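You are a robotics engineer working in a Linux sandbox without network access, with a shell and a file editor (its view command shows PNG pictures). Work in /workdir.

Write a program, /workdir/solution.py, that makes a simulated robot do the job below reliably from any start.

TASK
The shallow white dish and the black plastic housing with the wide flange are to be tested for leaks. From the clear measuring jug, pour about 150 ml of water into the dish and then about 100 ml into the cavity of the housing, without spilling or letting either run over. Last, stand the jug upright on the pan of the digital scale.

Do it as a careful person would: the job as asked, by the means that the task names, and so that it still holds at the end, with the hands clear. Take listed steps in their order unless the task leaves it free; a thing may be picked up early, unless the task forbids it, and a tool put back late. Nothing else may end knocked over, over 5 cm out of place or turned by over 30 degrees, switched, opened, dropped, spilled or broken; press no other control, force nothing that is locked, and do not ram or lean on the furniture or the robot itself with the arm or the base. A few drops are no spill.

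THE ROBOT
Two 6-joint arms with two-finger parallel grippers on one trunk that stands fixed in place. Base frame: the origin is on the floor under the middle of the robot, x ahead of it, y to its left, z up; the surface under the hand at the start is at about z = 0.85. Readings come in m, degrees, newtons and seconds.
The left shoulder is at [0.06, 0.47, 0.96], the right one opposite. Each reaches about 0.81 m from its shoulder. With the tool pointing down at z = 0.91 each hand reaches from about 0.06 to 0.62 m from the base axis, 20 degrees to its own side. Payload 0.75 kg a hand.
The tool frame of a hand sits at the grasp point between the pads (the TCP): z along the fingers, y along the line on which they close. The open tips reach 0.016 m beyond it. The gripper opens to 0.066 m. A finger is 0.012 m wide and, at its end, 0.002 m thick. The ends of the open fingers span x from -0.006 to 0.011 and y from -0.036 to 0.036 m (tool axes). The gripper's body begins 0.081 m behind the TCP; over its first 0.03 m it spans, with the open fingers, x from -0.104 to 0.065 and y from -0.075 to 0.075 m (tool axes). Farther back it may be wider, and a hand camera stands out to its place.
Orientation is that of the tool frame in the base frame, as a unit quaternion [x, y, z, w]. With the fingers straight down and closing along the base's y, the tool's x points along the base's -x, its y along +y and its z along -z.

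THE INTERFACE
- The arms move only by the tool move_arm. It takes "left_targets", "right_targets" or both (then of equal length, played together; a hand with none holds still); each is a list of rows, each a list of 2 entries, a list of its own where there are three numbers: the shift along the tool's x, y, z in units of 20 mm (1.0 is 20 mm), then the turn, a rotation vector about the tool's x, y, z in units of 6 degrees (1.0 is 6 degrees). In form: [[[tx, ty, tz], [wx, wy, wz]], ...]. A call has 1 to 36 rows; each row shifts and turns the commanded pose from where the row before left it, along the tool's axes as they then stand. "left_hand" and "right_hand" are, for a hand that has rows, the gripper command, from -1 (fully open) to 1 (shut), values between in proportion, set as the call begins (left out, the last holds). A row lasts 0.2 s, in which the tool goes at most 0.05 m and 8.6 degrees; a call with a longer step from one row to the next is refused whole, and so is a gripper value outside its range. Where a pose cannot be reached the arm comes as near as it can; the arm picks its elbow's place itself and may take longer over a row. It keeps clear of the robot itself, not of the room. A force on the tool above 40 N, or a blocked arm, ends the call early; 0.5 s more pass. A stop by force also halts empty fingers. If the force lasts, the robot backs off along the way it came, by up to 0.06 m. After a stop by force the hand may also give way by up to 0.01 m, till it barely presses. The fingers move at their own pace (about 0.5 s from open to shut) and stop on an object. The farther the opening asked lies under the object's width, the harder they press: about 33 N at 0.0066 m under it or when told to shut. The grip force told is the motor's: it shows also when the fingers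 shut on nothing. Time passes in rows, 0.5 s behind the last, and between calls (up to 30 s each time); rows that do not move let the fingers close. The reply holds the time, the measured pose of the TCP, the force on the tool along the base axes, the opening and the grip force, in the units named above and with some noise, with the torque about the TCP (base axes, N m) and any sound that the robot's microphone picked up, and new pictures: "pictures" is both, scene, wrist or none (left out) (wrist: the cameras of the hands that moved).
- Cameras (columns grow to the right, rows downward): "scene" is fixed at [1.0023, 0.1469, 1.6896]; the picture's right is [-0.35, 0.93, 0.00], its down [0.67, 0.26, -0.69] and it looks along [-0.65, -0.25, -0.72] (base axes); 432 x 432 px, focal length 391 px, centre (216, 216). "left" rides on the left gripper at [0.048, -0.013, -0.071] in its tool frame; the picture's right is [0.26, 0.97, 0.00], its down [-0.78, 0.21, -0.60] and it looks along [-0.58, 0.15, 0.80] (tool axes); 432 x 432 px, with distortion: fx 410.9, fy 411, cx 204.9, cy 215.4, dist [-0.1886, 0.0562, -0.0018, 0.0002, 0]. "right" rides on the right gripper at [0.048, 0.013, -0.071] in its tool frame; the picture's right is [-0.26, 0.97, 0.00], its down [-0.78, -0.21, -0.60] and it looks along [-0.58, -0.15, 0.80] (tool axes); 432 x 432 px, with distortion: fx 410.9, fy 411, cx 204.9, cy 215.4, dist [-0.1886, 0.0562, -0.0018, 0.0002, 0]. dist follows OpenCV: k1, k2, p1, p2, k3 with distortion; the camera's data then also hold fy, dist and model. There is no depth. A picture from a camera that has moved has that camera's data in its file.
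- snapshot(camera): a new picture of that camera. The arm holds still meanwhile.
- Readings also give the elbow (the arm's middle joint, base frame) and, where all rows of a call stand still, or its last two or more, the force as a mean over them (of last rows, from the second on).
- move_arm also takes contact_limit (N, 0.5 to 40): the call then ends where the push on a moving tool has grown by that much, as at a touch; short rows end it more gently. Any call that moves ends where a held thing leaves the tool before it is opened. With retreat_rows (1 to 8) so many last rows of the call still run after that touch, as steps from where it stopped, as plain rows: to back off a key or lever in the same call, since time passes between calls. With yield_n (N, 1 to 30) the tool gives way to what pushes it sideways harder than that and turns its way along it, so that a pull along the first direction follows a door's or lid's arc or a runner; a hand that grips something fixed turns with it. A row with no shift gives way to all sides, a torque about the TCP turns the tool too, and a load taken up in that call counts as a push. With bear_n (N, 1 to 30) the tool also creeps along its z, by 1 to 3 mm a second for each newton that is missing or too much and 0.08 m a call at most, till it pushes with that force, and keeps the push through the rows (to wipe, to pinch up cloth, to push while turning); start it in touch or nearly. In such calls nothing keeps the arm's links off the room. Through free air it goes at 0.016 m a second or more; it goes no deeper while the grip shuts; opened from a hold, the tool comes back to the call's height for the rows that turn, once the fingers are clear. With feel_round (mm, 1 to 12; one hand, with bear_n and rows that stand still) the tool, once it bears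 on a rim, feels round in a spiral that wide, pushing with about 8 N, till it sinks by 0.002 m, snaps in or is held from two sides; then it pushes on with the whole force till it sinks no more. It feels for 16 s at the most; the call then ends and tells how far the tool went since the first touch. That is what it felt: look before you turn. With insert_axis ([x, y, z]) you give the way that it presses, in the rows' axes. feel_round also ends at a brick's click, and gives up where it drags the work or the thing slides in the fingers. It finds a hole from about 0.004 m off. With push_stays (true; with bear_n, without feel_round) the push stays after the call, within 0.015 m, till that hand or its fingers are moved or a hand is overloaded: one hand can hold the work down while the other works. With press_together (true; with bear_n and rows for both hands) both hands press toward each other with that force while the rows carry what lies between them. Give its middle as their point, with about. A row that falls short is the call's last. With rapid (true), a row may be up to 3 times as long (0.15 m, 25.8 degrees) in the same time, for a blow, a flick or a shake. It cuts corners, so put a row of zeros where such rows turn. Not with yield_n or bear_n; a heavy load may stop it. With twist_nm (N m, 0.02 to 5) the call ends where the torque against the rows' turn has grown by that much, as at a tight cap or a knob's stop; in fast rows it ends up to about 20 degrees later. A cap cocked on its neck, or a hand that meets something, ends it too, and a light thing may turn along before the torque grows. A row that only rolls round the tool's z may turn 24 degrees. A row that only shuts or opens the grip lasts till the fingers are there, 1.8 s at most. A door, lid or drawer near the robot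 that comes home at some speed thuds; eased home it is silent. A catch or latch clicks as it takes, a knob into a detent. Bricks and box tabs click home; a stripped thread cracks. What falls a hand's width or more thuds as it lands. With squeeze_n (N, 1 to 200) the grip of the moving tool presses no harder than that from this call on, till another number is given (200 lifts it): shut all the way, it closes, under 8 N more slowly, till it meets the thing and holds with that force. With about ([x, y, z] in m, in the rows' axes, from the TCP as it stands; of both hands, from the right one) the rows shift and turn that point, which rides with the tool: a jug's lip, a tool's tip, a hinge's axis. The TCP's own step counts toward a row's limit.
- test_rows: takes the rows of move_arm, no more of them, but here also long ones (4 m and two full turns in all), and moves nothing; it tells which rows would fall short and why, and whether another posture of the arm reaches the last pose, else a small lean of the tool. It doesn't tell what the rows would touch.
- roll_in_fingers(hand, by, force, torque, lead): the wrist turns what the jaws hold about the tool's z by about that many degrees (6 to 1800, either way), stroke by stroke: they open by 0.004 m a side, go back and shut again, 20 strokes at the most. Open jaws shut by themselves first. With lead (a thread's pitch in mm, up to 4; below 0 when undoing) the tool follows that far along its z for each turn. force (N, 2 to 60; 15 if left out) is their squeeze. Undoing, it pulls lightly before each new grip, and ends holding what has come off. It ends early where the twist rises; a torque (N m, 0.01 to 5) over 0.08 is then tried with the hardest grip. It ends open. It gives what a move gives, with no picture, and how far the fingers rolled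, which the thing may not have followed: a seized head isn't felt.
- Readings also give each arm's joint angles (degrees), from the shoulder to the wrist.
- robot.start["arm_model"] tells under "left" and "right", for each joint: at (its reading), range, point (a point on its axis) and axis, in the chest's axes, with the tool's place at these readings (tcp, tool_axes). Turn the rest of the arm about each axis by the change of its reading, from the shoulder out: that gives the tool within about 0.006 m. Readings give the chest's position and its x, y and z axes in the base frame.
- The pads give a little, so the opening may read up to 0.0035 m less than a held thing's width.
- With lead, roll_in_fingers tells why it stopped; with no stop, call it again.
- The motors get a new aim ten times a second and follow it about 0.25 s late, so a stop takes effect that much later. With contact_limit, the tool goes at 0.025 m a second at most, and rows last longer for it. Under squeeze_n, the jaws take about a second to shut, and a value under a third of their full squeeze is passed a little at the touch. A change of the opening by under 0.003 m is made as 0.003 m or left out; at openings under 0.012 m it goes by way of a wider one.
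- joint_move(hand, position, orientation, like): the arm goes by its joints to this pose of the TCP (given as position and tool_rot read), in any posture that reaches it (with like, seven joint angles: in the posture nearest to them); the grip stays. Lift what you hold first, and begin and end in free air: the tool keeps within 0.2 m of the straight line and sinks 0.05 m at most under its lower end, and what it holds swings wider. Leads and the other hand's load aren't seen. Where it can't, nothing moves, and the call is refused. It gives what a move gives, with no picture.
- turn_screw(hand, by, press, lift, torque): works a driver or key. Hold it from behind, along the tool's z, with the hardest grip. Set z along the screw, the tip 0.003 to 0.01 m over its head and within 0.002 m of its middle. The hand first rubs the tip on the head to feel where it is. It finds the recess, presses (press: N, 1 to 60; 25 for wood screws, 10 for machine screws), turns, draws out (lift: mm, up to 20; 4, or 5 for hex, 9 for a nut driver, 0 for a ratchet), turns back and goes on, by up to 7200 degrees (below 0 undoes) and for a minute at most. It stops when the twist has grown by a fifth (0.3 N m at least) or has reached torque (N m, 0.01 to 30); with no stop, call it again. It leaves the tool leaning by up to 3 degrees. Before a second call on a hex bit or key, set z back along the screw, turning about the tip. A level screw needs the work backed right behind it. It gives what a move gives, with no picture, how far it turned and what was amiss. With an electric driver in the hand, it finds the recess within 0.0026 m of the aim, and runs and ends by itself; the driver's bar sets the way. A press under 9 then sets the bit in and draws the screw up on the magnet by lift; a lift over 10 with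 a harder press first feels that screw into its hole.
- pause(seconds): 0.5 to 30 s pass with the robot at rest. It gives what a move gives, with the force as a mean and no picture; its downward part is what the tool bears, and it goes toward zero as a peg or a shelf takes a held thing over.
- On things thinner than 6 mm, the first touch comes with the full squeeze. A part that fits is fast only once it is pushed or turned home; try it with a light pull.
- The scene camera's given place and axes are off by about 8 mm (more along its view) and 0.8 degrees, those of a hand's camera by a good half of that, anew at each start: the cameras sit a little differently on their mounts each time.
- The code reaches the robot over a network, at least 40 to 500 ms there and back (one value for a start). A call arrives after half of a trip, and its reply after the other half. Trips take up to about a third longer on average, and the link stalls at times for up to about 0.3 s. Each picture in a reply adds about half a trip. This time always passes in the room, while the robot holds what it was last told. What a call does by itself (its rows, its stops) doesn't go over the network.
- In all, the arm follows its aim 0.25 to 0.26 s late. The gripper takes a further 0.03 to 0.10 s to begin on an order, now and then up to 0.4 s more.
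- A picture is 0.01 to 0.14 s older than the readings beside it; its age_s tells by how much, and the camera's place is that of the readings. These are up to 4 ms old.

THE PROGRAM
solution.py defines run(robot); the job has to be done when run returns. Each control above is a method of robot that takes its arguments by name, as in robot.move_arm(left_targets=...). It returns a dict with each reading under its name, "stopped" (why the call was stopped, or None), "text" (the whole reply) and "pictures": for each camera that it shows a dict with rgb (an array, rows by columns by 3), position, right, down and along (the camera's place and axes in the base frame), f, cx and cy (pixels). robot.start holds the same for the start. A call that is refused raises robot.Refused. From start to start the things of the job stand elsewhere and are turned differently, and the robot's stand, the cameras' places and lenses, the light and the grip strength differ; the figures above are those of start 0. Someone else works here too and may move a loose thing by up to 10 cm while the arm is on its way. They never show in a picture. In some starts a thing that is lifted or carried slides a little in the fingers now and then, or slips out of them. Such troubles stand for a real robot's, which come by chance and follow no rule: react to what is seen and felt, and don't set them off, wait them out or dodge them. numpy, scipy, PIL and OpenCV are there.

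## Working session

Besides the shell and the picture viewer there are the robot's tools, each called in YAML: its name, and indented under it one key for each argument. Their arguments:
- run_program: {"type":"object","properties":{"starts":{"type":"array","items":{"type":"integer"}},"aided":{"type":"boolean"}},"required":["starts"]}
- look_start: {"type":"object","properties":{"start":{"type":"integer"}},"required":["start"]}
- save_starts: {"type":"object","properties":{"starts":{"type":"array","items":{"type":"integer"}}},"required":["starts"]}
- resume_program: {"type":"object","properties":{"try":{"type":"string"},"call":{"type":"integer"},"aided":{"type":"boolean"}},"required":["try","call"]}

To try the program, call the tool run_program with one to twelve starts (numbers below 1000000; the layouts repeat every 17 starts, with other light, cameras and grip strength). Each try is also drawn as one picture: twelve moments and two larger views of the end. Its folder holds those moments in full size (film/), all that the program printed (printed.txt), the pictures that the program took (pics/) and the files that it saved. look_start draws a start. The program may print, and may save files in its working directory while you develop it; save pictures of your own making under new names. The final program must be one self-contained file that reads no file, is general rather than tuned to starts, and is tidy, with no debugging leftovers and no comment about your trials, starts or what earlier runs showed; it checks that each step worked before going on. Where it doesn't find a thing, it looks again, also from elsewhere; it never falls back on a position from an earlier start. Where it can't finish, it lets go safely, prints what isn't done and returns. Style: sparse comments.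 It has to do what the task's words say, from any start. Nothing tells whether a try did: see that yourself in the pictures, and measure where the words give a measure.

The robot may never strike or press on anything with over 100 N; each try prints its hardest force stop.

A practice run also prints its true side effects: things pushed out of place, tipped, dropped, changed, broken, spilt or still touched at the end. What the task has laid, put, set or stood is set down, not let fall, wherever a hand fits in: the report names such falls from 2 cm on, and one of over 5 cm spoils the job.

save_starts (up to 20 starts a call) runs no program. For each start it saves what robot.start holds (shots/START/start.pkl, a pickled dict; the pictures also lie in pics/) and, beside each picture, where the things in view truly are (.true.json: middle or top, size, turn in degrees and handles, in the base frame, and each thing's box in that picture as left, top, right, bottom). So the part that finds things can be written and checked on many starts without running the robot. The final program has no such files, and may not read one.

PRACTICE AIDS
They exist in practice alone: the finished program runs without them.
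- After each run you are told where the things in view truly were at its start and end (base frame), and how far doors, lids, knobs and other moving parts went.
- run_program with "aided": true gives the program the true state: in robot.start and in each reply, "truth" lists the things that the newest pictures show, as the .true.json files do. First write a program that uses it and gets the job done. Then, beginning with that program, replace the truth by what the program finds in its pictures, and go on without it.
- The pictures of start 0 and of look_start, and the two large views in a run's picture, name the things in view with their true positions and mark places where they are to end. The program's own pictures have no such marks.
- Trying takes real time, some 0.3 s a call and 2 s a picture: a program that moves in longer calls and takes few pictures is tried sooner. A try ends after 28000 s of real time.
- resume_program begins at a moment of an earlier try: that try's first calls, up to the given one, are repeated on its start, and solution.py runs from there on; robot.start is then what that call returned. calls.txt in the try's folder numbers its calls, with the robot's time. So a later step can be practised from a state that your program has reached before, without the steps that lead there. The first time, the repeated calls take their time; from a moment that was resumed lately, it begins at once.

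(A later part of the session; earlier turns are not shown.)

```bash
cd /workdir; cat src/b2_things.py
```

```text
# ---------------------------------------------------------------- things

RIM, LIP = np.array([0, 0, 0.144]), np.array([-0.071, 0, 0.144])
FLOOR, FLOOR_RADIUS, TAPER = 0.003, 0.0487, 0.068
PAN = np.array([0, 0.018, 0.018])
FLANGE = frame(rot_y(14.3), [0, 0, 0.076])
RING = circle(1.0, 0.0, 72)
SPOUT = 0.0116 * np.exp(-(np.arccos(-RING[:, 0]) / 0.3) ** 2)
RIM_LINE = RING * (0.059 + SPOUT)[:, None] + RIM


def ring(radius, z):
    return RING * radius + [0, 0, z]


def rectangle(x, y, z, corner, count):
    """A loop of evenly spaced points with half sides x and y."""
    arcs = circle(corner, z, 32)
    arcs[:, :2] += np.sign(circle(1, 0, 32) @ rot_z(-1))[:, :2] * [x - corner, y - corner]
    arcs = np.vstack([arcs, arcs[:1]])
    length = np.r_[0, np.cumsum(norm(np.diff(arcs, axis=0), axis=1))]
    at = (np.arange(count) + 0.5) / count * length[-1]
    return np.stack([np.interp(at, length, column) for column in arcs.T], 1)


def facing(eye):
    return RING[:, :2] @ unit(eye[:2])


def rim_contours(eye):
    return [Contour(RIM_LINE, RIDGE, 0.025)]


def water_contours(eye, level, slope_x=0.0, slope_y=0.0):
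    z = level + (FLOOR_RADIUS + TAPER * (level - FLOOR)) * (RING[:, :2] @ [slope_x, slope_y])
    edge = RING * (FLOOR_RADIUS + TAPER * (z - FLOOR))[:, None] + np.outer(z, [0, 0, 1])
    return [Contour(edge, MATT, 0.025, facing(eye) < -0.3), Contour(edge, DARK, 0.025, facing(eye) > 0.5)]


def floor_contours(eye):
    return [Contour(ring(FLOOR_RADIUS, FLOOR), BRIGHT, 0.025, facing(eye) > 0.4)]


def jug_contours(eye, *water):
    return rim_contours(eye) + floor_contours(eye) + water_contours(eye, *water)


def body_contours(eye):
    """The rim and the outline of the glass, each layer of which brightens what lies behind it."""
    outside = RING[:, :2] @ eye[:2] - 0.06 > TAPER * (eye[2] - RIM[2])
    top, foot = ring(0.0597, RIM[2]), ring(0.0505, 0)
    contours = rim_contours(eye) + [Contour(RIM_LINE * [1.012, 1.012, 1], BRIGHT, 0.04, ~outside)]
    if outside.sum() > 4:
        contours += [Contour(RIM_LINE, DARK, 0.04, outside), Contour(foot, BRIGHT, 0.04, outside)]
        for index in np.flatnonzero(outside != np.roll(outside, 1)):
            ends = (top[index], foot[index]) if outside[index] else (foot[index], top[index])
            contours.append(Contour(np.linspace(*ends, 22), BRIGHT, 0.04, slice(2, -2)))
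    return contours


def dish_contours(eye):
    wall_shows = RING[:, :2] @ eye[:2] - 0.094 > 0.27 * (eye[2] - 0.022)
    return [Contour(np.where(wall_shows[:, None], ring(0.088, 0), ring(0.094, 0.022)), BRIGHT, 0.3)]


def housing_contours(eye, every=1):
    return [Contour(apply(FLANGE, ring(0.04, -0.005)[::every]), DARK, 0.12),
            Contour(apply(FLANGE, ring(0.0677, 0)[::every]), BRIGHT, 0.06)]


def scale_contours(eye):
    return [Contour(rectangle(0.085, 0.11, 0.018, 0.015, 72), BRIGHT, 0.15),
            Contour(circle(0.009, 0.018, 16) + [0.055, -0.086, 0], DARK, 0.15)]


@dataclass(eq=False)
class Kind:
    """How a thing is looked for: a rough outline with its yaws, then its contours with theirs."""
    name: str
    outline: list
    rough_yaws: range
    contours: object
    yaws: range
    radius: float
    top: float
    pixel: float
    tolerance: float
    sure: float


JUG = Kind("jug", [Contour(circle(0.06, RIM[2], 24), RIDGE, 0.025)], range(1),
           rim_contours, range(0, 360, 8), 0.105, 0.146, 0.0007, 1.2, 0.62)
DISH = Kind("dish", [Contour(circle(0.093, 0.018, 24), BRIGHT, 0.3)], range(1),
            dish_contours, range(1), 0.095, 0.022, 0.0026, 2.0, 0.55)
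HOUSING = Kind("housing", housing_contours(None, 4), range(0, 360, 45),
               housing_contours, range(0, 360, 15), 0.085, 0.1, 0.002, 1.5, 0.6)
SCALE = Kind("scale", [Contour(rectangle(0.085, 0.11, 0.018, 0.015, 24), BRIGHT, 0.15)], range(0, 180, 10),
             scale_contours, range(0, 360, 5), 0.135, 0.02, 0.0026, 1.3, 0.65)


def volume_at(level):
    """Millilitres in the jug with the water that high on its axis."""
    radius = FLOOR_RADIUS + TAPER * (level - FLOOR)
    return 0.95e6 * np.pi * (radius ** 3 - FLOOR_RADIUS ** 3) / (3 * TAPER)


def varied(pose, top, cells):
    """Poses shifted by the first three columns, then yawed and leant about their top by the rest."""
    pivot = frame(origin=[0, 0, top])
    turns = frame(rot_x(cells[:, 4]) @ rot_y(cells[:, 5]) @ rot_z(cells[:, 3]))
    return shifted(pose @ pivot @ turns @ inv(pivot), cells[:, :3])


def search(view, kind, guess, half, count=3, yaws=None, lean=0):
    """Fits of a thing within half (x, y, z) and lean degrees of a guessed pose, best first."""
    eye, free = view.pose[:3, 3], view.camera != "scene"
    away = norm(apply(guess, [0, 0, kind.top]) - eye)
    view = view.scaled(kind.pixel, away)
    step = 4.5 * away / view.focal[0]
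    deep = 18 * step * away
    cells = grid(around(half[0], step), around(half[1], step), around(free * half[2], deep),
                 kind.rough_yaws, around(lean, 5), around(lean, 5))
    roughs = varied(guess, kind.top, cells)
    near = grid(around(step, step / 2), around(step, step / 2), around(free * deep / 2, deep / 2),
                yaws or kind.yaws, *[around(min(lean, 3), 3)] * 2)
    found = []
    for rough in roughs[peaks(scan(view, kind.outline, roughs), cells * [1, 1, 0.6, 0, 0.002, 0.002], count, 0.02)]:
        ray = unit(apply(rough, [0, 0, kind.top]) - eye)
        poses = shifted(varied(rough, kind.top, near * [1, 1, 0, 1, 1, 1]), near[:, 2:3] * ray)
        scores = scan(view, kind.contours(apply(inv(rough), eye)), poses, 2)
        fits = [refine(view, kind.contours, pose, pose, *((3.0, 0.03) if free else (0.5, 0.01)),
                       tolerance=kind.tolerance) for pose in poses[peaks(scores, toward(near[:, 3]), 4, 0.15)]]
        found.append(max(fits, key=lambda fit: fit.quality))
    return sorted(found, key=lambda fit: -fit.quality)


def fit_water(rim, steepest):
    """From a fitted rim, the whole jug with its level and the slope of the water in it."""
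    view, eye = rim.view, apply(inv(rim.pose), rim.view.pose[:3, 3])
    leans = grid([0], [0], [0], [0], around(3, 0.5), around(3, 0.5))
    poses = varied(rim.pose, RIM[2], leans)
    floors = scan(view, floor_contours(eye), poses, 1) - 0.005 * np.sum(leans ** 2, 1)
    levels = np.arange(FLOOR + 0.002, 0.085, 0.0012)
    slopes = grid([0], [0], [0], [0], around(steepest, 2), around(steepest, 2))
    cells = grid(levels, np.tan(np.radians(around(steepest, 2))), np.tan(np.radians(around(steepest, 2))))
    fits = []
    for pose in poses[peaks(floors, leans, 2, 1.2)]:
        water = np.concatenate([scan(view, water_contours(eye, z), varied(pose, z, slopes), 1) for z in levels])
        for level, across, along in cells[peaks(water, cells * [1, 0.04, 0.04], 2, 0.003)]:
            sd = 0.002 + 0.01 * steepest
            fits.append(refine(view, jug_contours, pose, rim.pose, 3.0, shape=(level, -along, across),
                               shape_sd=(0.01, sd, sd), reaches=(3, 3, 2, 2, 1.5, 1.5)))
    return max(fits, key=lambda fit: fit.support.sum())


def fit_moved(views, guesses, half):
    """The tipped jug in two pictures between which it alone has moved: its two poses and their quality."""
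    views = [views[0].without(views[1]), views[1].without(views[0])]
    camera = views[0].pose
    cells = grid(around(half, 0.0045), around(half, 0.0045), around(half / 2, 0.025),
                 around(6, 6), around(4, 4), around(4, 4))
    cells = cells[norm(cells[:, :2], axis=1) < 1.1 * half]
    cells[:, :3] = cells[:, :3] @ camera[:3, :3].T
    poses = [varied(guess, RIM[2], cells) for guess in guesses]
    scores = sum(scan(view, body_contours(apply(inv(guess), camera[:3, 3])), tries)
                 for view, guess, tries in zip(views, guesses, poses))
    found = []
    for index in peaks(scores, cells * [1, 1, 1, 0.0005, 0.001, 0.001], 5, 0.01):
        fits = [refine(view, body_contours, tries[index], tries[index], 3.0, 0.03, 5.0, tolerance=1.3)
                for view, tries in zip(views, poses)]
        first, second = (apply(fit.pose, LIP) - apply(guess, LIP) for fit, guess in zip(fits, guesses))
        found.append(([fit.pose for fit in fits],
                      np.mean([fit.support[:2] for fit in fits] + [[fit.support.mean()] * 2 for fit in fits])
                      - 4 * norm(first - second)))
    return max(found, key=lambda pair: pair[1])
```

```bash
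cd /workdir; cat src/c_arms.py src/d_planning.py
```

```text
# ---------------------------------------------------------------- arms

SHOULDER = {"left": np.array([0.06, 0.47, 0.96]), "right": np.array([0.06, -0.47, 0.96])}
UPPER_ARM, FOREARM, HAND, ELBOW_BEND = 0.3059, 0.3, 0.2, 11.31
LOWEST = np.array([-175, -104, 2, -175, 0, -175.0])
HIGHEST = np.array([175, 70, 178, 175, 126, 175.0])
DOWN = np.diag([-1.0, 1, -1])
CAMERA = {
    side: frame(camera_axes([0.256 * s, 0.967, 0], [-0.776, 0.206 * s, -0.596], [-0.576, 0.153 * s, 0.803]),
                [0.048, -0.013 * s, -0.071])
    for side, s in (("left", 1), ("right", -1))}


class Failure(Exception):
    """A step could not be done."""


class Setback(Failure):
    """A step went wrong in a way that a fresh attempt may mend."""


def joints(side, poses):
    """Joint angles for tool poses, the six angles being NaN out of reach."""
    wrist = poses[..., :3, 3] - HAND * poses[..., :3, 2] - SHOULDER[side]
    out, far = norm(wrist[..., :2], axis=-1), norm(wrist, axis=-1)
    with np.errstate(invalid="ignore"):
        lift = np.arccos((UPPER_ARM ** 2 + far ** 2 - FOREARM ** 2) / (2 * UPPER_ARM * far))
        bend = np.arccos((far ** 2 - UPPER_ARM ** 2 - FOREARM ** 2) / (2 * UPPER_ARM * FOREARM))
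    swing = np.degrees(np.arctan2(wrist[..., 1], wrist[..., 0]))
    upper, bend = np.degrees(np.arctan2(out, wrist[..., 2]) - lift), np.degrees(bend)
    rest = np.swapaxes(rot_z(swing) @ rot_y(upper + bend), -1, -2) @ poses[..., :3, :3]
    hand = np.degrees([np.arctan2(rest[..., 1, 2], rest[..., 0, 2]), np.arccos(np.clip(rest[..., 2, 2], -1, 1)),
                       np.arctan2(rest[..., 2, 1], -rest[..., 2, 0])])
    return np.stack([swing, upper - ELBOW_BEND, bend + ELBOW_BEND, *hand], -1)


def links(side, q):
    """Elbow, wrist and tool pose for joint angles."""
    swing = rot_z(q[..., 0])
    forearm = swing @ rot_y(q[..., 1] + q[..., 2])
    elbow = SHOULDER[side] + UPPER_ARM * (swing @ rot_y(q[..., 1] + ELBOW_BEND))[..., 2]
    wrist = elbow + FOREARM * forearm[..., 2]
    rotation = forearm @ rot_z(q[..., 3]) @ rot_y(q[..., 4]) @ rot_z(q[..., 5])
    return elbow, wrist, frame(rotation, wrist + HAND * rotation[..., 2])


def leeway(q):
    """Degrees left before a joint's end, a stretched elbow or a straight wrist."""
    room = np.minimum(q - LOWEST - [0, 0, 33, 0, 10, 0], HIGHEST - q)
    return np.nan_to_num(room.min(-1), nan=-99)


def eased(a, b, speed, turning):
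    """Poses from a to b, a row apart, that start and end gently."""
    shift, angle = distance(a, b)
    count = int(np.ceil(1.5 * max(shift / speed, angle / turning, 1e-6)))
    share = np.arange(1, count + 1) / count
    return blend(a, b, share * share * (3 - 2 * share))


class Arm:
    def __init__(self, robot, side):
        self.robot, self.side = robot, side
        self.read(robot.start)
        self.aim = self.pose.copy()

    def read(self, reply):
        self.pose = frame(Rotation.from_quat(reply[self.side + "_tool_rot"]).as_matrix(),
                          reply[self.side + "_position"])
        self.width = reply[self.side + "_gripper_width"]

    def follow(self, poses, **options):
        """Command the poses, one row each."""
        poses = list(poses)
        while poses:
            rows = []
            for pose in poses[:36]:
                step = inv(self.aim) @ pose
                rows.append([(step[:3, 3] / 0.02).tolist(), (np.degrees(turn_of(step[:3, :3])) / 6).tolist()])
                self.aim = pose
            poses = poses[36:]
            reply = self.robot.move_arm(**{self.side + "_targets": rows}, **options)
            self.read(reply)
            if reply["stopped"] or "out of reach" in reply["text"] or distance(self.aim, self.pose)[0] > 0.045:
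                self.aim = self.pose.copy()
                raise Setback(f"the {self.side} arm was stopped ({reply['stopped'] or 'out of reach'})")

    def line(self, goal, speed=0.02, turning=5.0, **options):
        self.follow(eased(self.aim, goal, speed, turning), **options)

    def settle(self, goal, within=0.0015, degrees=0.6, tries=3):
        """Lead the soft joints until the readings agree with the goal."""
        for _ in range(tries):
            shift, angle = distance(self.pose, goal)
            if shift < within and angle < degrees:
                break
            self.line(self.aim @ inv(self.pose) @ goal, 0.008, 2.0)

    def grip(self, opening):
        self.follow([self.aim] * 4, **{self.side + "_hand": 1 - opening / 0.033})


# ---------------------------------------------------------------- planning

JUG_HULL = np.vstack([circle(0.051, 0, 8), circle(0.055, 0.05, 8), circle(0.058, 0.1, 8),
                      circle(0.06, 0.144, 8), [LIP, [0, 0, 0], [0.1, 0, 0.03], [0.1, 0, 0.13]]])
# Balls (x, y, z, radius) that cover a hand, in tool axes.
HAND_HULL = np.array([[x, y * side, z, r] for side in (1, -1) for x, y, z, r in (
    (0, 0.026, 0.008, 0.008), (0, 0.035, -0.04, 0.016), (0.04, 0.03, -0.1, 0.026),
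    (0, 0.055, -0.1, 0.022), (-0.078, 0.02, -0.1, 0.028))] + [[0, 0, -0.15, 0.045]])
LINK_RADII = np.r_[HAND_HULL[:, 3], 0.045, 0.04, 0.04, 0.04, 0.05, 0.05]
PLATE = 0.833
DISPLACED = 0.1
# Boxes (low corner, high corner): the robot's base plate, the bench and the rig at its back.
FURNITURE = np.array([[[-1, -1, 0], [0.21, 1, PLATE]], [[0.22, -1, 0], [2, 1, TABLE]],
                      [[-0.14, -0.04, 0], [-0.06, 0.04, 2]], [[0.6, -0.04, 0], [2, 1, 0.98]],
                      [[0.745, -1, 0], [2, 1, 0.95]], [[0.585, -0.7, 0], [0.75, -0.45, 2]],
                      [[0.64, -0.7, 1.14], [0.8, -0.25, 2]]])


def arm_hull(side, q):
    elbow, wrist, tool = links(side, q)
    rest = [wrist + share * (elbow - wrist) for share in (0, 0.25, 0.5, 0.75, 1)]
    rest.append((elbow + SHOULDER[side]) / 2)
    return np.concatenate([apply(tool, HAND_HULL[:, :3]), np.stack(rest, -2)], -2)


class Room:
    """What an arm must keep clear of: furniture, drums (x, y, radius, top) and balls."""

    def __init__(self, side, drums, balls):
        self.side, self.drums, self.balls = side, drums, balls

    def gap(self, points, radii, wider):
        x, y, z = np.moveaxis(points.astype(np.float32), -1, 0)
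        gaps = []
        for cx, cy, radius, top in self.drums:
            aside = np.hypot(x - cx, y - cy) - radius
            gaps.append(np.maximum(np.minimum(aside, np.maximum(aside - wider, radii + 0.015)), z - top))
        for low, high in FURNITURE:
            beyond = [np.maximum(a - v, v - b) for v, a, b in zip((x, y, z), low, high)]
            gaps.append(np.maximum(np.maximum(beyond[0], beyond[1]), beyond[2]))
        gaps += [np.sqrt((x - cx) ** 2 + (y - cy) ** 2 + (z - cz) ** 2) - radius - 0.02
                 for cx, cy, cz, radius in self.balls]
        return (np.min(gaps, 0) - radii).min(-1)

    def safety(self, q, jug=None, wider=0.0):
        """1 with room to spare, under 0 where a posture is barred. Drums may have moved by wider."""
        gap = self.gap(arm_hull(self.side, np.nan_to_num(q)), LINK_RADII, wider)
        if jug is not None:
            gap = np.minimum(gap, self.gap(apply(jug, JUG_HULL), 0.0, wider))
        return np.minimum(np.minimum(leeway(q) / 15, gap / 0.03), 1)

    def safety_along(self, tools, jug=None, wider=0.0):
        """The same for runs of tool poses, which must not make a joint jump."""
        q = joints(self.side, tools)
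        jumps = np.nan_to_num(np.abs(np.diff(q, axis=-2, prepend=q[..., :1, :]))).max(-1)
        return np.minimum(self.safety(q, jug, wider), (60 - jumps) / 15)


def bezier(corners, share):
    s = share[:, None]
    return np.hstack([(1 - s) ** 3, 3 * s * (1 - s) ** 2, 3 * s * s * (1 - s), s ** 3]) @ corners


def route(start, goals, spread, safety):
    """Corners of a smooth, safe and short curve from start to one of the goals, or None."""
    random, share = np.random.default_rng(0), np.linspace(0, 1, 31)
    best, lowest = None, np.inf
    for goal in goals:
        straight = centre = np.linspace(start, goal, 4)
        for width in (0, 1.0, 0.7, 0.4):
            corners = np.repeat(centre[None], 80 if width else 1, 0)
            corners[1:, 1:3] += random.normal(size=corners[1:, 1:3].shape) * spread * width
            safe = safety(bezier(corners, share))
            lack = np.minimum(safe[0, [0, -1]] - 0.25, 0)
            floor = 0.15 + np.minimum(lack[0] * (1 - share / 0.4), lack[1] * (1 - (1 - share) / 0.4)).clip(None, 0)
            detour = norm((corners - straight) / spread, axis=(1, 2))
            cost = np.mean((1 - safe) ** 2, 1) + 0.02 * detour + 5 * np.maximum(floor - safe, 0).max(1)
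            index = np.argmin(cost)
            centre = corners[index]
            total = cost[index] + 0.03 * norm((goal - start) / spread)
            if np.all(safe[index] > floor) and total < lowest:
                best, lowest = centre, total
            if np.mean((1 - safe[index]) ** 2) < 0.03 and np.all(safe[index] > floor):
                break
    return best


def paced(poses_at, speed, turning):
    """Poses along a curve, a row apart, that start and end gently."""
    share = np.linspace(0, 1, 101)
    poses = poses_at(share)
    steps = inv(poses[:-1]) @ poses[1:]
    rows = np.maximum(norm(steps[:, :3, 3], axis=1) / speed,
                      np.degrees(norm(turn_of(steps[:, :3, :3]), axis=1)) / turning)
    rows = np.r_[0, np.cumsum(rows + 1e-6)]
    count = int(rows[-1]) + 4
    ramp = np.minimum(np.minimum(np.arange(1, count + 1), np.arange(count, 0, -1)), 4)
    return poses_at(np.interp(np.cumsum(ramp) / ramp.sum() * rows[-1], rows, share))


def jug_at(state):
    """Jug poses from x and y of the rim's middle, the foot's lowest z, yaw, roll and tilt."""
    x, y, low, yaw, roll, tilt = np.moveaxis(state, -1, 0)
    rotation = rot_z(yaw) @ rot_x(roll) @ rot_y(-tilt)
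    top = rotation @ RIM
    dip = 0.051 * norm(rotation[..., 2, :2], axis=-1)
    return frame(rotation, np.stack([x - top[..., 0], y - top[..., 1], low + dip], -1))


def state_of(jug):
    yaw, roll, pitch = Rotation.from_matrix(jug[:3, :3]).as_euler("ZXY", degrees=True)
    return np.r_[apply(jug, RIM)[:2], jug[2, 3] - 0.051 * norm(jug[2, :2]), yaw, roll, -pitch]


def rim_grip(around, lean):
    """The tool in the jug's axes as it pinches the wall beside the handle, leaning toward the spout."""
    side = np.sign(around)
    rotation = rot_z(around) @ rot_y(4.3) @ rot_x(-side * lean) @ rot_z(-90 * side) @ DOWN
    middle = rot_z(around) @ [0.0568, 0, 0.123]
    return frame(rotation, middle + (0.022 / np.cos(np.radians(lean)) - 0.016) * rotation[:, 2])


def aimed(side, eye, target, roll):
    """Tool poses that put the hand's camera at eye, looking at target."""
    along = unit(target - eye)
    down = unit([0, 0, 1] - along * along[..., 2:])
    axes = np.stack([np.cross(down, along), down, along], -1)
    return frame(axes @ rot_z(roll), eye) @ inv(CAMERA[side])


def in_sight(lens, tools, points, balls):
    """For each tool pose, the share of the points that its camera sees past the fingers and the balls."""
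    cameras = tools @ CAMERA[lens.camera]
    row, col, _ = lens.pixels(lens.project(apply(inv(cameras), points)))
    shown = np.clip(cv2.distanceTransform(lens.free, cv2.DIST_L2, 3)[row, col] / 35, 0, 1)
    eyes = cameras[:, None, :3, 3]
    rays = points - eyes
    for *centre, radius in balls:
        share = np.clip(np.sum((centre - eyes) * rays, -1) / np.sum(rays ** 2, -1), 0, 1)
        shown *= norm(eyes + share[..., None] * rays - centre, axis=-1) > radius
    return shown.mean(1)


def levelled(fit):
    """The fitted pose, turned about the hand till the thing stands upright."""
    if fit.view.camera == "scene":
        eye, middle = fit.view.pose[:3, 3], fit.pose[:3, 3]
        return frame(rot_z(heading(fit.pose[:3, 0])), eye + (middle - eye) * (eye[2] - TABLE) / (eye - middle)[2])
    hand = (fit.view.pose @ inv(CAMERA[fit.view.camera]))[:3, 3]
    return frame(turn(np.cross(fit.pose[:3, 2], [0, 0, 1])), hand) @ shifted(fit.pose, -hand)


def plumb(fit):
    """The fitted jug, turned till its water lies level."""
    normal = fit.pose[:3, :3] @ unit([-fit.shape[1], -fit.shape[2], 1])
    return frame(turn(np.cross(normal, [0, 0, 1])) @ fit.pose[:3, :3], fit.pose[:3, 3])


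# ---------------------------------------------------------------- pouring

# Millilitres that stay in the jug at a tilt, in degrees.
TILTS = np.array([45, 50, 55.5, 58.5, 61.5, 64.5, 67.5, 70.5, 73.5, 76.5, 79.5, 82.5])
KEPT = np.array([632, 523, 397, 330, 267, 208, 156, 110, 70, 38, 14, 2])


def tilt_for(volume):
    return np.interp(-volume, -KEPT, TILTS)


@dataclass
class Vessel:
    """A thing to pour into: the lip stays lead short of its mouth, the jug's wall clear above its top."""
    kind: Kind
    amount: float
    lead: float
    overhang: float
    clear: float
    leeway: float
    headroom: float
    pace: float

    def poses(self, place, course, tilts, toward_arm=np.zeros(3)):
        tilts = np.asarray(tilts, float)
        sin, cos = np.sin(np.radians(tilts)), np.cos(np.radians(tilts))
        dip = np.maximum(LIP[2] * cos - 0.02 * sin, 0.01) * np.minimum(self.overhang / (LIP[2] * sin), 1)
        lip = (place[:3, 3] - self.lead * toward(course) + self.leeway * toward_arm
               + np.multiply.outer(self.kind.top + self.clear + dip, [0, 0, 1]))
        rotation = rot_z(course + 180) @ rot_y(-tilts)
        return frame(rotation, lip - rotation @ LIP)


VESSELS = (Vessel(DISH, 150, 0.025, 0.2, 0.028, 0.015, 0.0, 0.4),
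           Vessel(HOUSING, 100, 0.018, 0.075, 0.012, 0.0, 0.045, 0.25))
```

```bash
cd /workdir; sed -n 1,330p src/e_job.py
```

```text
# ---------------------------------------------------------------- the job

BENCH = frame(origin=[0.485, -0.06, TABLE])
STAND = np.array([0.115, 0, PLATE])
UP = np.array([0, 0, 1.0])
OTHER = {"left": "right", "right": "left"}
# Ways to hold the jug: the hand, degrees round the rim from the handle, and the fingers' lean.
HOLDS = [(side, way * around, lean) for side in OTHER for way in (-1, 1)
         for around, lean in ((35, 0), (35, 12), (35, 24), (57, 35))]
COMFORTABLE = 0.45
CLOSE_ENOUGH = 8
# The jug may truly be tipped this many degrees farther than the arm reads.
TILT_DOUBT = 5.0
HOVER = 5.0
LIFT = 0.03


@dataclass
class Post:
    """A place from which the free hand reads the level, and what its camera's pose is off by there."""
    tool: np.ndarray
    correction: np.ndarray = None


def rest_pose(side):
    return frame(DOWN, [0.27, 0.9 * SHOULDER[side][1], 1.15])


def grip_of(hold):
    return rim_grip(*hold[1:])


class Job:
    def __init__(self, robot):
        self.robot = robot
        self.arms = {side: Arm(robot, side) for side in OTHER}
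        self.lenses = {side: View(robot.start["pictures"][side], side) for side in OTHER}
        self.places = {}
        self.drift = np.zeros(3)
        self.hold = self.grip = self.first_grip = self.volume = self.aiming = None
        self.gauged = False
        self.posts = {}
        self.first_picture = View(robot.start["pictures"]["scene"], "scene")

    @property
    def holder(self):
        return self.arms[self.hold[0]]

    @property
    def observer(self):
        return self.arms[OTHER[self.hold[0]]]

    # ------------------------------------------------------------ moving

    def balls(self, side):
        arm = self.arms[side]
        return list(np.c_[arm_hull(side, np.nan_to_num(joints(side, arm.aim))), LINK_RADII])

    def room(self, side, bare=False):
        """What that arm must avoid; bare leaves out the jug and the other arm."""
        drums = [(*pose[:2, 3], kind.radius, pose[2, 3] + kind.top)
                 for kind, pose in self.places.items() if not (bare and kind is JUG)]
        if len(self.places) + bool(self.hold) < 4 and not bare:
            drums.append((*BENCH[:2, 3], 0.65, TABLE + JUG.top))
        balls = [] if bare else self.balls(OTHER[side])
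        if self.hold and self.hold[0] != side and not bare:
            balls += [(*apply(self.holder.aim @ inv(self.grip), z * UP), 0.075) for z in (0.04, 0.11)]
        return Room(side, drums, balls)

    def travel(self, arm, goal):
        if np.all(np.less(distance(arm.aim, goal), (0.001, 0.3))):
            return
        room, start = self.room(arm.side), joints(arm.side, arm.aim)
        corners = route(start, [joints(arm.side, goal)], np.array([15, 20, 20, 20, 20, 20.0]),
                        lambda q: room.safety(q, wider=DISPLACED))
        if corners is None:
            raise Setback(f"no free way for the {arm.side} arm")
        arm.follow(paced(lambda share: links(arm.side, bezier(corners, share))[2], 0.045, 8),
                   **{arm.side + "_hand": -1})

    def rest(self, arm):
        self.travel(arm, rest_pose(arm.side))

    def carry(self, goal):
        arm, grip = self.holder, self.grip
        start, end = state_of(arm.aim @ inv(grip)), state_of(goal)
        end[3] = start[3] + wrap(end[3] - start[3])
        other_way = end - [0, 0, 0, 360 * np.sign(end[3] - start[3]), 0, 0]
        steepest = max(start[5], end[5], 25)

        def safety(states):
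            jugs = jug_at(states)
            return np.minimum(room.safety_along(jugs @ grip, jugs, DISPLACED),
                              (steepest + 2 - np.abs(states[..., 5])) / 2)

        for make_way in (False, True):
            if make_way:
                self.rest(self.observer)
            room = self.room(arm.side)
            corners = route(start, [end, other_way], np.array([0.08, 0.08, 0.05, 30, 1e-3, 10]), safety)
            if corners is not None and (make_way or safety(bezier(corners, np.linspace(0, 1, 25))).min() > 0.1):
                break
        if corners is None:
            raise Setback("no free way for the jug")
        arm.follow(paced(lambda share: jug_at(bezier(corners, share)) @ grip, 0.028, 7))
        self.check_grip()

    def check_grip(self):
        if not 0.0012 < self.holder.width < 0.009:
            raise Setback("the jug is not between the fingers")

    # ------------------------------------------------------------ looking

    def view(self, camera):
        return View(self.robot.snapshot(camera=camera)["pictures"][camera], camera)

    def vantages(self, side, points, elevations, aways, wish=None, apart=0.3, count=3):
        """Tool poses, best first and unlike each other, from which that hand's camera sees the points."""
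        middle = (points.min(0) + points.max(0)) / 2
        cells = grid(range(0, 360, 15), elevations, aways, range(0, 360, 20))
        ways = (rot_z(cells[:, 0]) @ rot_y(-cells[:, 1]))[..., 0]
        tools = aimed(side, middle + cells[:, 2:3] * ways, middle, cells[:, 3])
        q = joints(side, tools)
        safety = self.room(side).safety(q)
        if not np.any(safety > 0.3):
            return []
        cells, ways, tools, q, safety = (a[safety > 0.3] for a in (cells, ways, tools, q, safety))
        scores = (4 * in_sight(self.lenses[side], tools, points, self.balls(OTHER[side])) + 0.5 * safety
                  - np.abs(cells[:, 1] - elevations[0]) / 60 - 3 * np.abs(cells[:, 2] - aways[0])
                  - np.abs(q - joints(side, self.arms[side].aim)).max(1) / 500)
        if wish:
            scores += wish(ways)
        return list(tools[peaks(scores, ways, count, apart)])

    def look(self, side, tool):
        self.travel(self.arms[side], tool)
        return self.view(side)

    def seen_from_above(self, kind, guess, half):
        """Fits of a thing in the scene picture that are worth a closer look, as poses with their quality."""
        fits = search(self.view("scene"), kind, shifted(guess, self.drift), (*half, 0))
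        return [(shifted(levelled(fit), -self.drift), fit.quality) for fit in fits if fit.quality > 0.6 * kind.sure]

    def seen_by_hand(self, kind, spot, sides):
        """A thing near a spot as a free hand's camera sees it, or None."""
        guess = frame(origin=spot)
        for side in sides:
            points = spot + np.vstack([circle(0.06, 0, 8), circle(kind.radius, kind.top, 12)])
            for tool in self.vantages(side, points, (60, 50, 70), (0.35, 0.41))[:2]:
                fit = search(self.look(side, tool), kind, guess, (0.15, 0.15, 0.03), lean=5 * (kind is JUG))[0]
                if fit.quality > kind.sure:
                    place = levelled(fit)
                    place[2, 3] = spot[2]
                    return place
        return None

    def survey(self):
        for kind in (JUG, SCALE, DISH, HOUSING):
            fit = search(self.first_picture, kind, BENCH, (0.215, 0.56, 0))[0]
            if fit.quality > kind.sure:
                self.places[kind] = levelled(fit)
        for kind in (JUG, SCALE, DISH, HOUSING):
            if kind not in self.places:
                self.find(kind)

    def find(self, kind):
        """Look where the thing was, then where the scene picture hints, then all over the bench."""
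        free = [side for side in OTHER if not self.hold or side != self.hold[0]]
        last = [self.places[kind][:3, 3]] if kind in self.places else []

        def spots():
            yield from last
            yield from (pose[:3, 3] for pose, _ in self.seen_from_above(kind, BENCH, (0.215, 0.56)))
            yield from (np.array([x, y, TABLE]) for x in (0.38, 0.56) for y in (-0.42, -0.21, 0, 0.21, 0.4))

        if kind is not JUG:
            for pose, quality in self.seen_from_above(kind, BENCH, (0.215, 0.56))[:1]:
                if quality > kind.sure:
                    self.places[kind] = pose
                    return
        for spot in spots():
            side = min(free, key=lambda side: norm(spot - SHOULDER[side]))
            if not self.hold:
                self.make_way(OTHER[side], spot)
            place = self.seen_by_hand(kind, spot, [side])
            if place is not None:
                self.places[kind] = place
                return
        raise Failure(f"the {kind.name} was not found")

    def make_way(self, side, spot):
        if min(norm(ball[:2] - spot[:2]) for ball in self.balls(side)) < 0.35:
            self.rest(self.arms[side])

    # ------------------------------------------------------------ taking and leaving the jug

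    def ease_standing(self, hold, jugs):
        """How well that hold takes or leaves a jug that stands at these poses."""
        room, grip = self.room(hold[0], bare=True), grip_of(hold)
        return np.minimum(room.safety(joints(hold[0], jugs @ grip)),
                          room.safety(joints(hold[0], shifted(jugs, 0.065 * UP) @ grip), shifted(jugs, 0.065 * UP)))

    def best_standing(self, spot, holds):
        """The turn of the jug on a spot that suits all these holds, and how well it does."""
        jugs = frame(rot_z(np.arange(0, 360, 10.0)), spot)
        ease = np.min([self.ease_standing(hold, jugs) for hold in holds], 0)
        turning = 0 if not self.hold else np.abs(wrap(np.arange(0, 360, 10) - state_of(self.jug())[3]))
        index = np.argmax(ease - turning / 1000)
        return ease[index], jugs[index]

    def jug(self):
        return self.holder.pose @ inv(self.grip)

    def has_slid(self):
        if self.first_grip is None:
            return False
        now, first = self.grip[2], self.first_grip[2]
        return now[3] - first[3] > 0.009 or angle_between(now[:3], first[:3]) > 9

    def take_up(self, merit):
        """Get the jug firmly into the hand and grip that suit best what comes next."""
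        if self.hold and not self.has_slid() and merit(self.hold) > COMFORTABLE:
            return
        worth = {hold: min(merit(hold), 0.75) - 0.008 * hold[2] + 0.05 * (hold == self.hold) for hold in HOLDS}
        best = max(worth, key=worth.get)
        if merit(best) < 0:
            raise Failure("the place is out of reach")
        tried = []
        for _ in range(8):
            if self.hold:
                if not self.has_slid() and (merit(self.hold) > COMFORTABLE or worth[self.hold] > worth[best] - 0.15):
                    return
                self.set_down(self.best_standing(STAND, [self.hold, best])[1])
            ease = {hold: self.ease_standing(hold, self.places[JUG]) for hold in HOLDS}
            usable = [hold for hold in HOLDS if ease[hold] > 0.25]
            if not usable:
                raise Failure("the jug is out of reach")
            tried.append(max(usable, key=lambda hold: max(worth[hold], -0.3) + 0.3 * ease[hold] - 0.002 * hold[2]
                             - 0.3 * max(tried.count(hold) - 1, 0)))
            self.pick(tried[-1])
        raise Setback("no suitable grip on the jug")

    def sight_jug(self, hold):
        """Look at the standing jug from close by, with the hand turned much as it will grip."""
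        (side, round_rim, lean), known = hold, self.places[JUG]
        cells = grid(around(0.14, 0.02), around(0.14, 0.02), (0.09, 0.11, 0.14), (0, 1, 2))
        grips = np.array([rim_grip(round_rim, share * lean) for share in (1, 0.6, 0.2)])
        shifts = cells[:, :3]
        tools = shifted(known @ grips[cells[:, 3].astype(int)], shifts)
        scores = (in_sight(self.lenses[side], tools, apply(known, RIM_LINE[::3]), []) - norm(shifts, axis=1)
                  + 3 * np.minimum(self.room(side).safety(joints(side, tools)) - 0.4, 0) - 0.003 * lean * cells[:, 3])
        for tool in tools[peaks(scores, shifts, 2, 0.06)]:
            rim = search(self.look(side, tool), JUG, known, (0.07, 0.07, 0.025), lean=5)[0]
            if rim.quality > JUG.sure:
                whole = fit_water(rim, 0)
                self.places[JUG] = levelled(whole if whole.support.min() > 0.4 else rim)
                return True
        return False

    def pick(self, hold):
        """Take the jug by its rim. Comes back empty-handed if the jug stands elsewhere than thought."""
        arm, grip = self.arms[hold[0]], grip_of(hold)
        self.make_way(OTHER[arm.side], self.places[JUG][:3, 3])
        for glance in range(2):
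            thought = self.places[JUG]
            if not self.sight_jug(hold):
                return self.find(JUG)
            standing = self.places[JUG]
            shift, angle = distance(standing, thought)
            if shift > 0.05 or angle > 25:
                return
            before = self.scene_drift(standing)
            above = shifted(standing @ grip, 0.075 * UP)
            self.travel(arm, above)
            arm.settle(above, 0.004, 2.0, 1)
            after = self.scene_drift(standing)
            if before is None or after is None:
                unmoved = (glance and shift < 0.01) or self.rim_is_below(arm, standing)
            else:
                unmoved = norm(after - before) < 0.007
            if unmoved:
                break
        else:
            return
        for drift in (before, after):
            if drift is not None:
                self.places = {kind: shifted(pose, self.drift - drift) for kind, pose in self.places.items()}
                self.drift = drift
        arm.line(arm.aim @ inv(arm.pose) @ standing @ grip, 0.015)
        arm.settle(standing @ grip, 0.004, 2.0, 1)
        arm.grip(0.0)
        self.hold, self.grip, self.first_grip, self.gauged = hold, grip, None, False
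        del self.places[JUG]
        self.check_grip()
        arm.line(shifted(arm.aim, 0.065 * UP), 0.012)
        self.check_grip()

    def rim_is_below(self, arm, standing):
        fit = search(self.view(arm.side), JUG, standing, (0.01, 0.01, 0.01), 1, range(1))[0]
        return fit.support[0] > 0.55 and norm(apply(fit.pose, RIM) - apply(standing, RIM)) < 0.02

    def scene_drift(self, standing):
        """How far the scene camera sees the standing jug off the place that the arm knows, or None."""
        surface = self.surface_under(standing)
        guess = shifted(standing, (surface - standing[2, 3]) * UP)
        fit = search(self.view("scene"), JUG, guess, (0.04, 0.04, 0), 2, range(-16, 17, 8))[0]
        if fit.quality < 0.55:
            return None
        eye, rim = fit.view.pose[:3, 3], apply(fit.pose, RIM)
        return eye + (rim - eye) * (eye[2] - surface - RIM[2]) / (eye - rim)[2] - apply(guess, RIM)

    def lower(self, standing):
        """Let the held jug down in short steps till the hand no longer follows."""
        arm, stalls = self.holder, 0
        arm.settle(shifted(standing, 0.032 * UP) @ self.grip, 0.004, 1.5, 1)
        arm.line(shifted(arm.aim, -0.009 * UP), 0.006)
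        for _ in range(9):
            before = arm.pose[2, 3]
            arm.line(shifted(arm.aim, -0.007 * UP), 0.004)
            stalls = stalls + 1 if before - arm.pose[2, 3] < 0.0035 else 0
            if stalls > (self.jug()[2, 3] > standing[2, 3] + 0.014):
                return
        raise Setback("the jug did not come to rest")

    def surface_under(self, jug):
        if np.all(np.abs(apply(inv(self.places[SCALE]), jug[:3, 3])[:2]) < [0.085, 0.11]):
            return TABLE + SCALE.top
        return PLATE if jug[0, 3] < 0.21 else TABLE
```

```bash
cd /workdir; sed -n 330,620p src/e_job.py
```

```text
        return PLATE if jug[0, 3] < 0.21 else TABLE

    def release(self):
        arm, left = self.holder, self.jug()
        arm.grip(0.066)
        self.hold = None
        self.places[JUG] = frame(rot_z(heading(left[:3, 0])), [*left[:2, 3], self.surface_under(left)])
        arm.line(shifted(arm.pose, 0.09 * UP))

    def set_down(self, standing):
        self.make_way(self.observer.side, standing[:3, 3])
        self.carry(shifted(standing, 0.045 * UP))
        self.lower(standing)
        self.release()

    # ------------------------------------------------------------ measuring and pouring

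    def measure(self):
        """Hold the jug upright before the other hand's camera. Read the level and how the jug sits in the fingers."""
        arm, side = self.holder, self.observer.side
        inward = heading(STAND - SHOULDER[arm.side])
        shown = frame(rot_z(inward + 180 - self.hold[1]), STAND + 0.045 * UP)
        if self.posts.get(self.hold):
            self.travel(self.observer, self.posts[self.hold][0].tool)
        self.carry(shown)
        arm.settle(shown @ self.grip, 0.004, 1.5, 1)
        if not self.posts.get(self.hold):
            points = apply(shown, np.vstack([circle(0.05, 0, 8), circle(0.07, RIM[2], 12)]))
            tools = self.vantages(side, points, (40, 35, 45), (0.29, 0.33), lambda ways: 3 * ways @ toward(inward))
            self.posts[self.hold] = [Post(tool) for tool in tools]
        readings = []
        for post in self.posts[self.hold]:
            guess = self.jug() if post.correction is None else inv(post.correction) @ self.jug()
            rim = search(self.look(side, post.tool), JUG, guess, (0.04, 0.04, 0.035), 4, range(-16, 17, 8), 10)[0]
            fit = fit_water(rim, 16)
            if fit.support.mean() > 0.66 and fit.support.min() > 0.4:
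                readings.append((post, fit))
        if not readings:
            del self.posts[self.hold]
            raise Setback("the water level could not be read")
        self.volume, self.gauged = np.median([volume_at(fit.shape[0]) for _, fit in readings]), True
        self.follow_slide(readings)

    def follow_slide(self, readings):
        """The first readings take the jug's lean from the water; later ones tell how it has moved since."""
        tool = self.holder.pose
        seen = [post.correction @ fit.pose for post, fit in readings if post.correction is not None]
        if seen:
            jug = mean_pose(seen)
        else:
            jug = mean_pose([plumb(fit) for _, fit in readings])
            pinched = rot_z(heading(self.jug()[:3, 0]) - heading(jug[:3, 0])) @ self.grip[:3, 3]
            jug = shifted(jug, tool[:3, 3] - apply(jug, pinched))
        for post, fit in readings:
            if post.correction is None:
                post.correction = jug @ inv(fit.pose)
        self.grip = inv(jug) @ tool
        if self.first_grip is None:
            self.first_grip = self.grip

    def pour_plan(self, vessel, hold, volume):
        """The best course (the way that the spout points) for that hold, and its merit."""
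        side, grip, place = hold[0], grip_of(hold), self.places[vessel.kind]
        tilts = np.linspace(tilt_for(volume) - TILT_DOUBT - HOVER, tilt_for(volume - vessel.amount) + 4, 7)
        courses = np.arange(0, 360, 10.0)
        jugs = np.array([self.pour_poses(vessel, side, course, tilts) for course in courses])
        jugs[:, 0, 2, 3] += vessel.headroom
        safety = self.room(side, bare=True).safety_along(jugs @ grip, shifted(jugs, 0.02 * UP))
        swing = np.nan_to_num(np.ptp(joints(side, jugs @ grip), axis=1).max(1))
        merit = safety.min(1) - np.maximum(swing - 40, 0) / 200
        if vessel.kind is HOUSING:
            watched_from = heading(SHOULDER[OTHER[side]] - place[:3, 3])
            merit -= np.maximum(np.abs(wrap(courses + 25 * np.sign(hold[1]) - watched_from)) - 30, 0) / 150
        index = np.argmax(merit + 0.3 * safety.mean(1))
        return merit[index], courses[index]

    def pour_poses(self, vessel, side, course, tilts):
        place = self.places[vessel.kind]
        return vessel.poses(place, course, tilts, unit((SHOULDER[side] - place[:3, 3]) * [1, 1, 0]))

    def check_places(self, target):
        """Look whether anything has been moved while the jug was on its way to the target."""
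        view, moved = self.view("scene"), []
        for kind in (DISH, HOUSING, SCALE):
            known = self.places[kind]
            fit = search(view, kind, shifted(frame(origin=known[:3, 3]), self.drift), (0.13, 0.13, 0))[0]
            place = shifted(levelled(fit), -self.drift)
            if fit.quality > 0.45 and norm(place[:3, 3] - known[:3, 3]) < 0.01:
                continue
            if fit.quality < kind.sure:
                place = self.seen_by_hand(kind, known[:3, 3], [self.observer.side]) if kind is target else known
                if place is None:
                    raise Setback(f"the {kind.name} was lost from sight")
                if norm(place[:3, 3] - known[:3, 3]) < 0.03:
                    continue
            self.places[kind] = place
            if kind is target or norm(place[:3, 3] - known[:3, 3]) > 0.03:
                moved.append(kind.name)
        if moved:
            raise Setback(f"the {moved[0]} has been moved")

    def sight_lip(self, tool, lift, expected, half):
        """The lip's error as seen from one place against the housing's mouth, with its weight, or None."""
        arm, side, known = self.holder, self.observer.side, self.places[HOUSING]
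        self.travel(self.observer, tool)
        self.robot.pause(seconds=0.5)
        views, jugs = [self.view(side)], [self.jug()]
        arm.line(shifted(arm.aim, lift * UP), 0.012)
        views.append(self.view(side))
        jugs.append(self.jug())
        housing = search(views[int(lift > 0)], HOUSING, frame(origin=known[:3, 3]), (0.06, 0.06, 0.04), 2, lean=5)[0]
        if housing.quality < HOUSING.sure:
            return None
        eye, mouth, seen = views[0].pose[:3, 3], apply(known, FLANGE[:3, 3]), apply(housing.pose, FLANGE[:3, 3])
        ray = unit(mouth - eye)
        skew = frame(turn(np.cross(ray, unit(seen - eye))), seen) @ frame(origin=-mouth)
        poses, quality = fit_moved(views, skew @ shifted(np.array(jugs), expected), half)
        if quality < 0.35:
            return None
        error = np.mean(apply(inv(skew) @ np.array(poses), LIP) - apply(np.array(jugs), LIP), 0)
        return error, (np.eye(3) - np.outer(ray, ray)) / 0.005 ** 2 + np.outer(ray, ray) / 0.012 ** 2

    def lip_error(self, hover):
        """How far the lip truly lies off its read place. Two sightings must agree, or one with the last result."""
        jug = hover @ inv(self.grip)
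        points = np.vstack([apply(shifted(jug, 0.03 * UP), RIM_LINE[::4]),
                            apply(self.places[HOUSING], FLANGE[:3, 3]) + circle(0.066, 0, 12)])
        expected, sightings, lift = np.zeros(3), [], -LIFT
        if self.aiming:
            expected, tools = self.aiming
            sightings.append((expected, np.eye(3) / 0.007 ** 2))
        else:
            tools = self.vantages(self.observer.side, points, (42, 50, 34, 58), (0.36, 0.33, 0.42),
                                  lambda ways: 3 * np.minimum(ways @ jug[:3, 2], 0.85), 0.45, 4)
        for index, tool in enumerate(tools):
            sighting = self.sight_lip(tool, lift, expected, 0.03 if self.aiming else 0.05)
            lift = -lift
            if sighting is None:
                continue
            for error, weight in sightings:
                gap = sighting[0] - error
                if gap @ np.linalg.solve(inv(weight) + inv(sighting[1]), gap) < 6:
                    error = np.linalg.solve(weight + sighting[1], weight @ error + sighting[1] @ sighting[0])
                    self.aiming = error, tools[index:] + tools[:index]
                    return error
            sightings.append(sighting)
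        self.aiming = None
        raise Setback("the lip could not be made out over the housing")

    def pour(self, vessel, course, onset, tilt):
        """Bring the lip over the vessel, tip the jug from short of the onset to that tilt and tip it back."""
        arm, hover, error = self.holder, onset - HOVER, np.zeros(3)

        def tools(tilts):
            return shifted(self.pour_poses(vessel, arm.side, course, tilts), -error) @ self.grip

        if vessel.kind is HOUSING and self.aiming:
            error = self.aiming[0]
        high = shifted(tools(hover), vessel.headroom * UP)
        self.carry(high @ inv(self.grip))
        self.check_places(vessel.kind)
        if vessel.kind is HOUSING:
            arm.settle(high, 0.004, 2.0, 1)
            error = self.lip_error(tools(hover))
        arm.line(arm.aim @ inv(arm.pose) @ tools(hover), 0.012, 3.0)
        arm.settle(tools(hover), 0.002, 1.0, 2)
        self.check_grip()
        lead, asked, self.gauged = arm.aim @ inv(arm.pose), tilt - 0.3, False
        tilts = np.r_[np.arange(hover, onset - 1, 1.0), np.arange(onset - 1, asked, vessel.pace), asked]
        try:
            for _ in range(4):
                arm.follow(lead @ tools(tilts))
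                short = tilt - tilt_of(self.jug())
                if short < 0.2:
                    break
                tilts = np.linspace(asked, asked + short, int(short / vessel.pace) + 2)[1:]
                asked += short
            arm.follow([arm.aim] * 12)
            return arm.pose
        finally:
            reached = min(tilt_of(inv(lead) @ arm.aim @ inv(self.grip)), asked)
            arm.follow(lead @ tools(np.r_[np.arange(reached, hover, -2.0), [hover] * 2]))

    def fill(self, vessel):
        """Pour in steps that do not overshoot, learning from each level how far the jug trails its read tilt."""
        first = hold = None
        for _ in range(14):
            try:
                if first is None or not self.hold or self.gauged:
                    self.take_up(lambda way: self.pour_plan(vessel, way, first or self.volume or 350)[0])
                if not self.gauged:
                    self.measure()
                first = first or self.volume
                goal = first - vessel.amount
                if goal < 0:
                    raise Failure("there is too little water")
                if self.volume > goal + CLOSE_ENOUGH:
                    if hold != self.hold:
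                        hold, lag, course = self.hold, -TILT_DOUBT, self.pour_plan(vessel, self.hold, first)[1]
                        self.aiming = None
                    before = self.grip
                    top = self.pour(vessel, course, tilt_for(self.volume) + lag, tilt_for(goal) + lag)
                    self.measure()
                    reached = min(tilt_of(top @ inv(self.grip)), tilt_of(top @ inv(before)) + 1)
                    lag = reached - tilt_for(self.volume)
                if self.volume <= goal + CLOSE_ENOUGH:
                    print(f"{vessel.kind.name}: {first - self.volume:.0f} ml")
                    return
            except Setback as setback:
                print(f"again: {setback}")
                hold = None
                self.recover()
                self.find(vessel.kind)
        raise Failure("too many attempts")

    def recover(self):
        """Bring the jug back upright over the stand, or open a hand that has lost it."""
        if self.hold and not 0.0012 < self.holder.width < 0.009:
            self.release()
        if self.hold:
            self.holder.line(shifted(self.holder.aim, 0.02 * UP), 0.01)
            self.make_way(self.observer.side, STAND)
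            self.carry(shifted(self.best_standing(STAND, [self.hold])[1], 0.045 * UP))

    def stand_on_scale(self):
        def standing(hold):
            return self.best_standing(apply(self.places[SCALE], PAN), [hold])

        for _ in range(5):
            try:
                self.take_up(lambda hold: standing(hold)[0])
                arm, goal = self.holder, standing(self.hold)[1]
                self.make_way(self.observer.side, goal[:3, 3])
                self.carry(shifted(goal, 0.05 * UP))
                self.check_places(SCALE)
                self.lower(goal)
                self.release()
                self.rest(arm)
                if self.on_pan():
                    return
                raise Setback("the jug does not stand on the pan")
            except Setback as setback:
                print(f"again: {setback}")
                self.recover()
        raise Failure("too many attempts")

    def on_pan(self):
        drift = self.scene_drift(self.places[JUG])
        if drift is None:
            self.find(JUG)
        else:
            self.places[JUG] = shifted(self.places[JUG], drift - self.drift)
        return np.abs(apply(inv(self.places[SCALE]), self.places[JUG][:3, 3]) - PAN)[:2].max() < 0.04

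    def give_up(self):
        def set_aside():
            if self.hold:
                self.set_down(self.best_standing(STAND, [self.hold])[1])

        def let_go():
            if self.hold and self.jug()[2, 3] < self.surface_under(self.jug()) + 0.035:
                self.release()

        def withdraw():
            for arm in self.arms.values():
                if not self.hold:
                    self.rest(arm)

        for step in (self.recover, set_aside, let_go, withdraw):
            try:
                step()
            except (Failure, self.robot.Refused) as failure:
                print(f"while letting go: {failure}")


def run(robot):
    job = Job(robot)
    steps = [("finding the things", job.survey),
             ("pouring into the dish", lambda: job.fill(VESSELS[0])),
             ("pouring into the housing", lambda: job.fill(VESSELS[1])),
             ("standing the jug on the scale", job.stand_on_scale)]
    for index, (_, step) in enumerate(steps):
        try:
            step()
        except (Failure, robot.Refused) as failure:
            job.give_up()
            print(f"Not done ({failure}): " + ", ".join(name for name, _ in steps[index:]))
            return
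    print("Done.")
```

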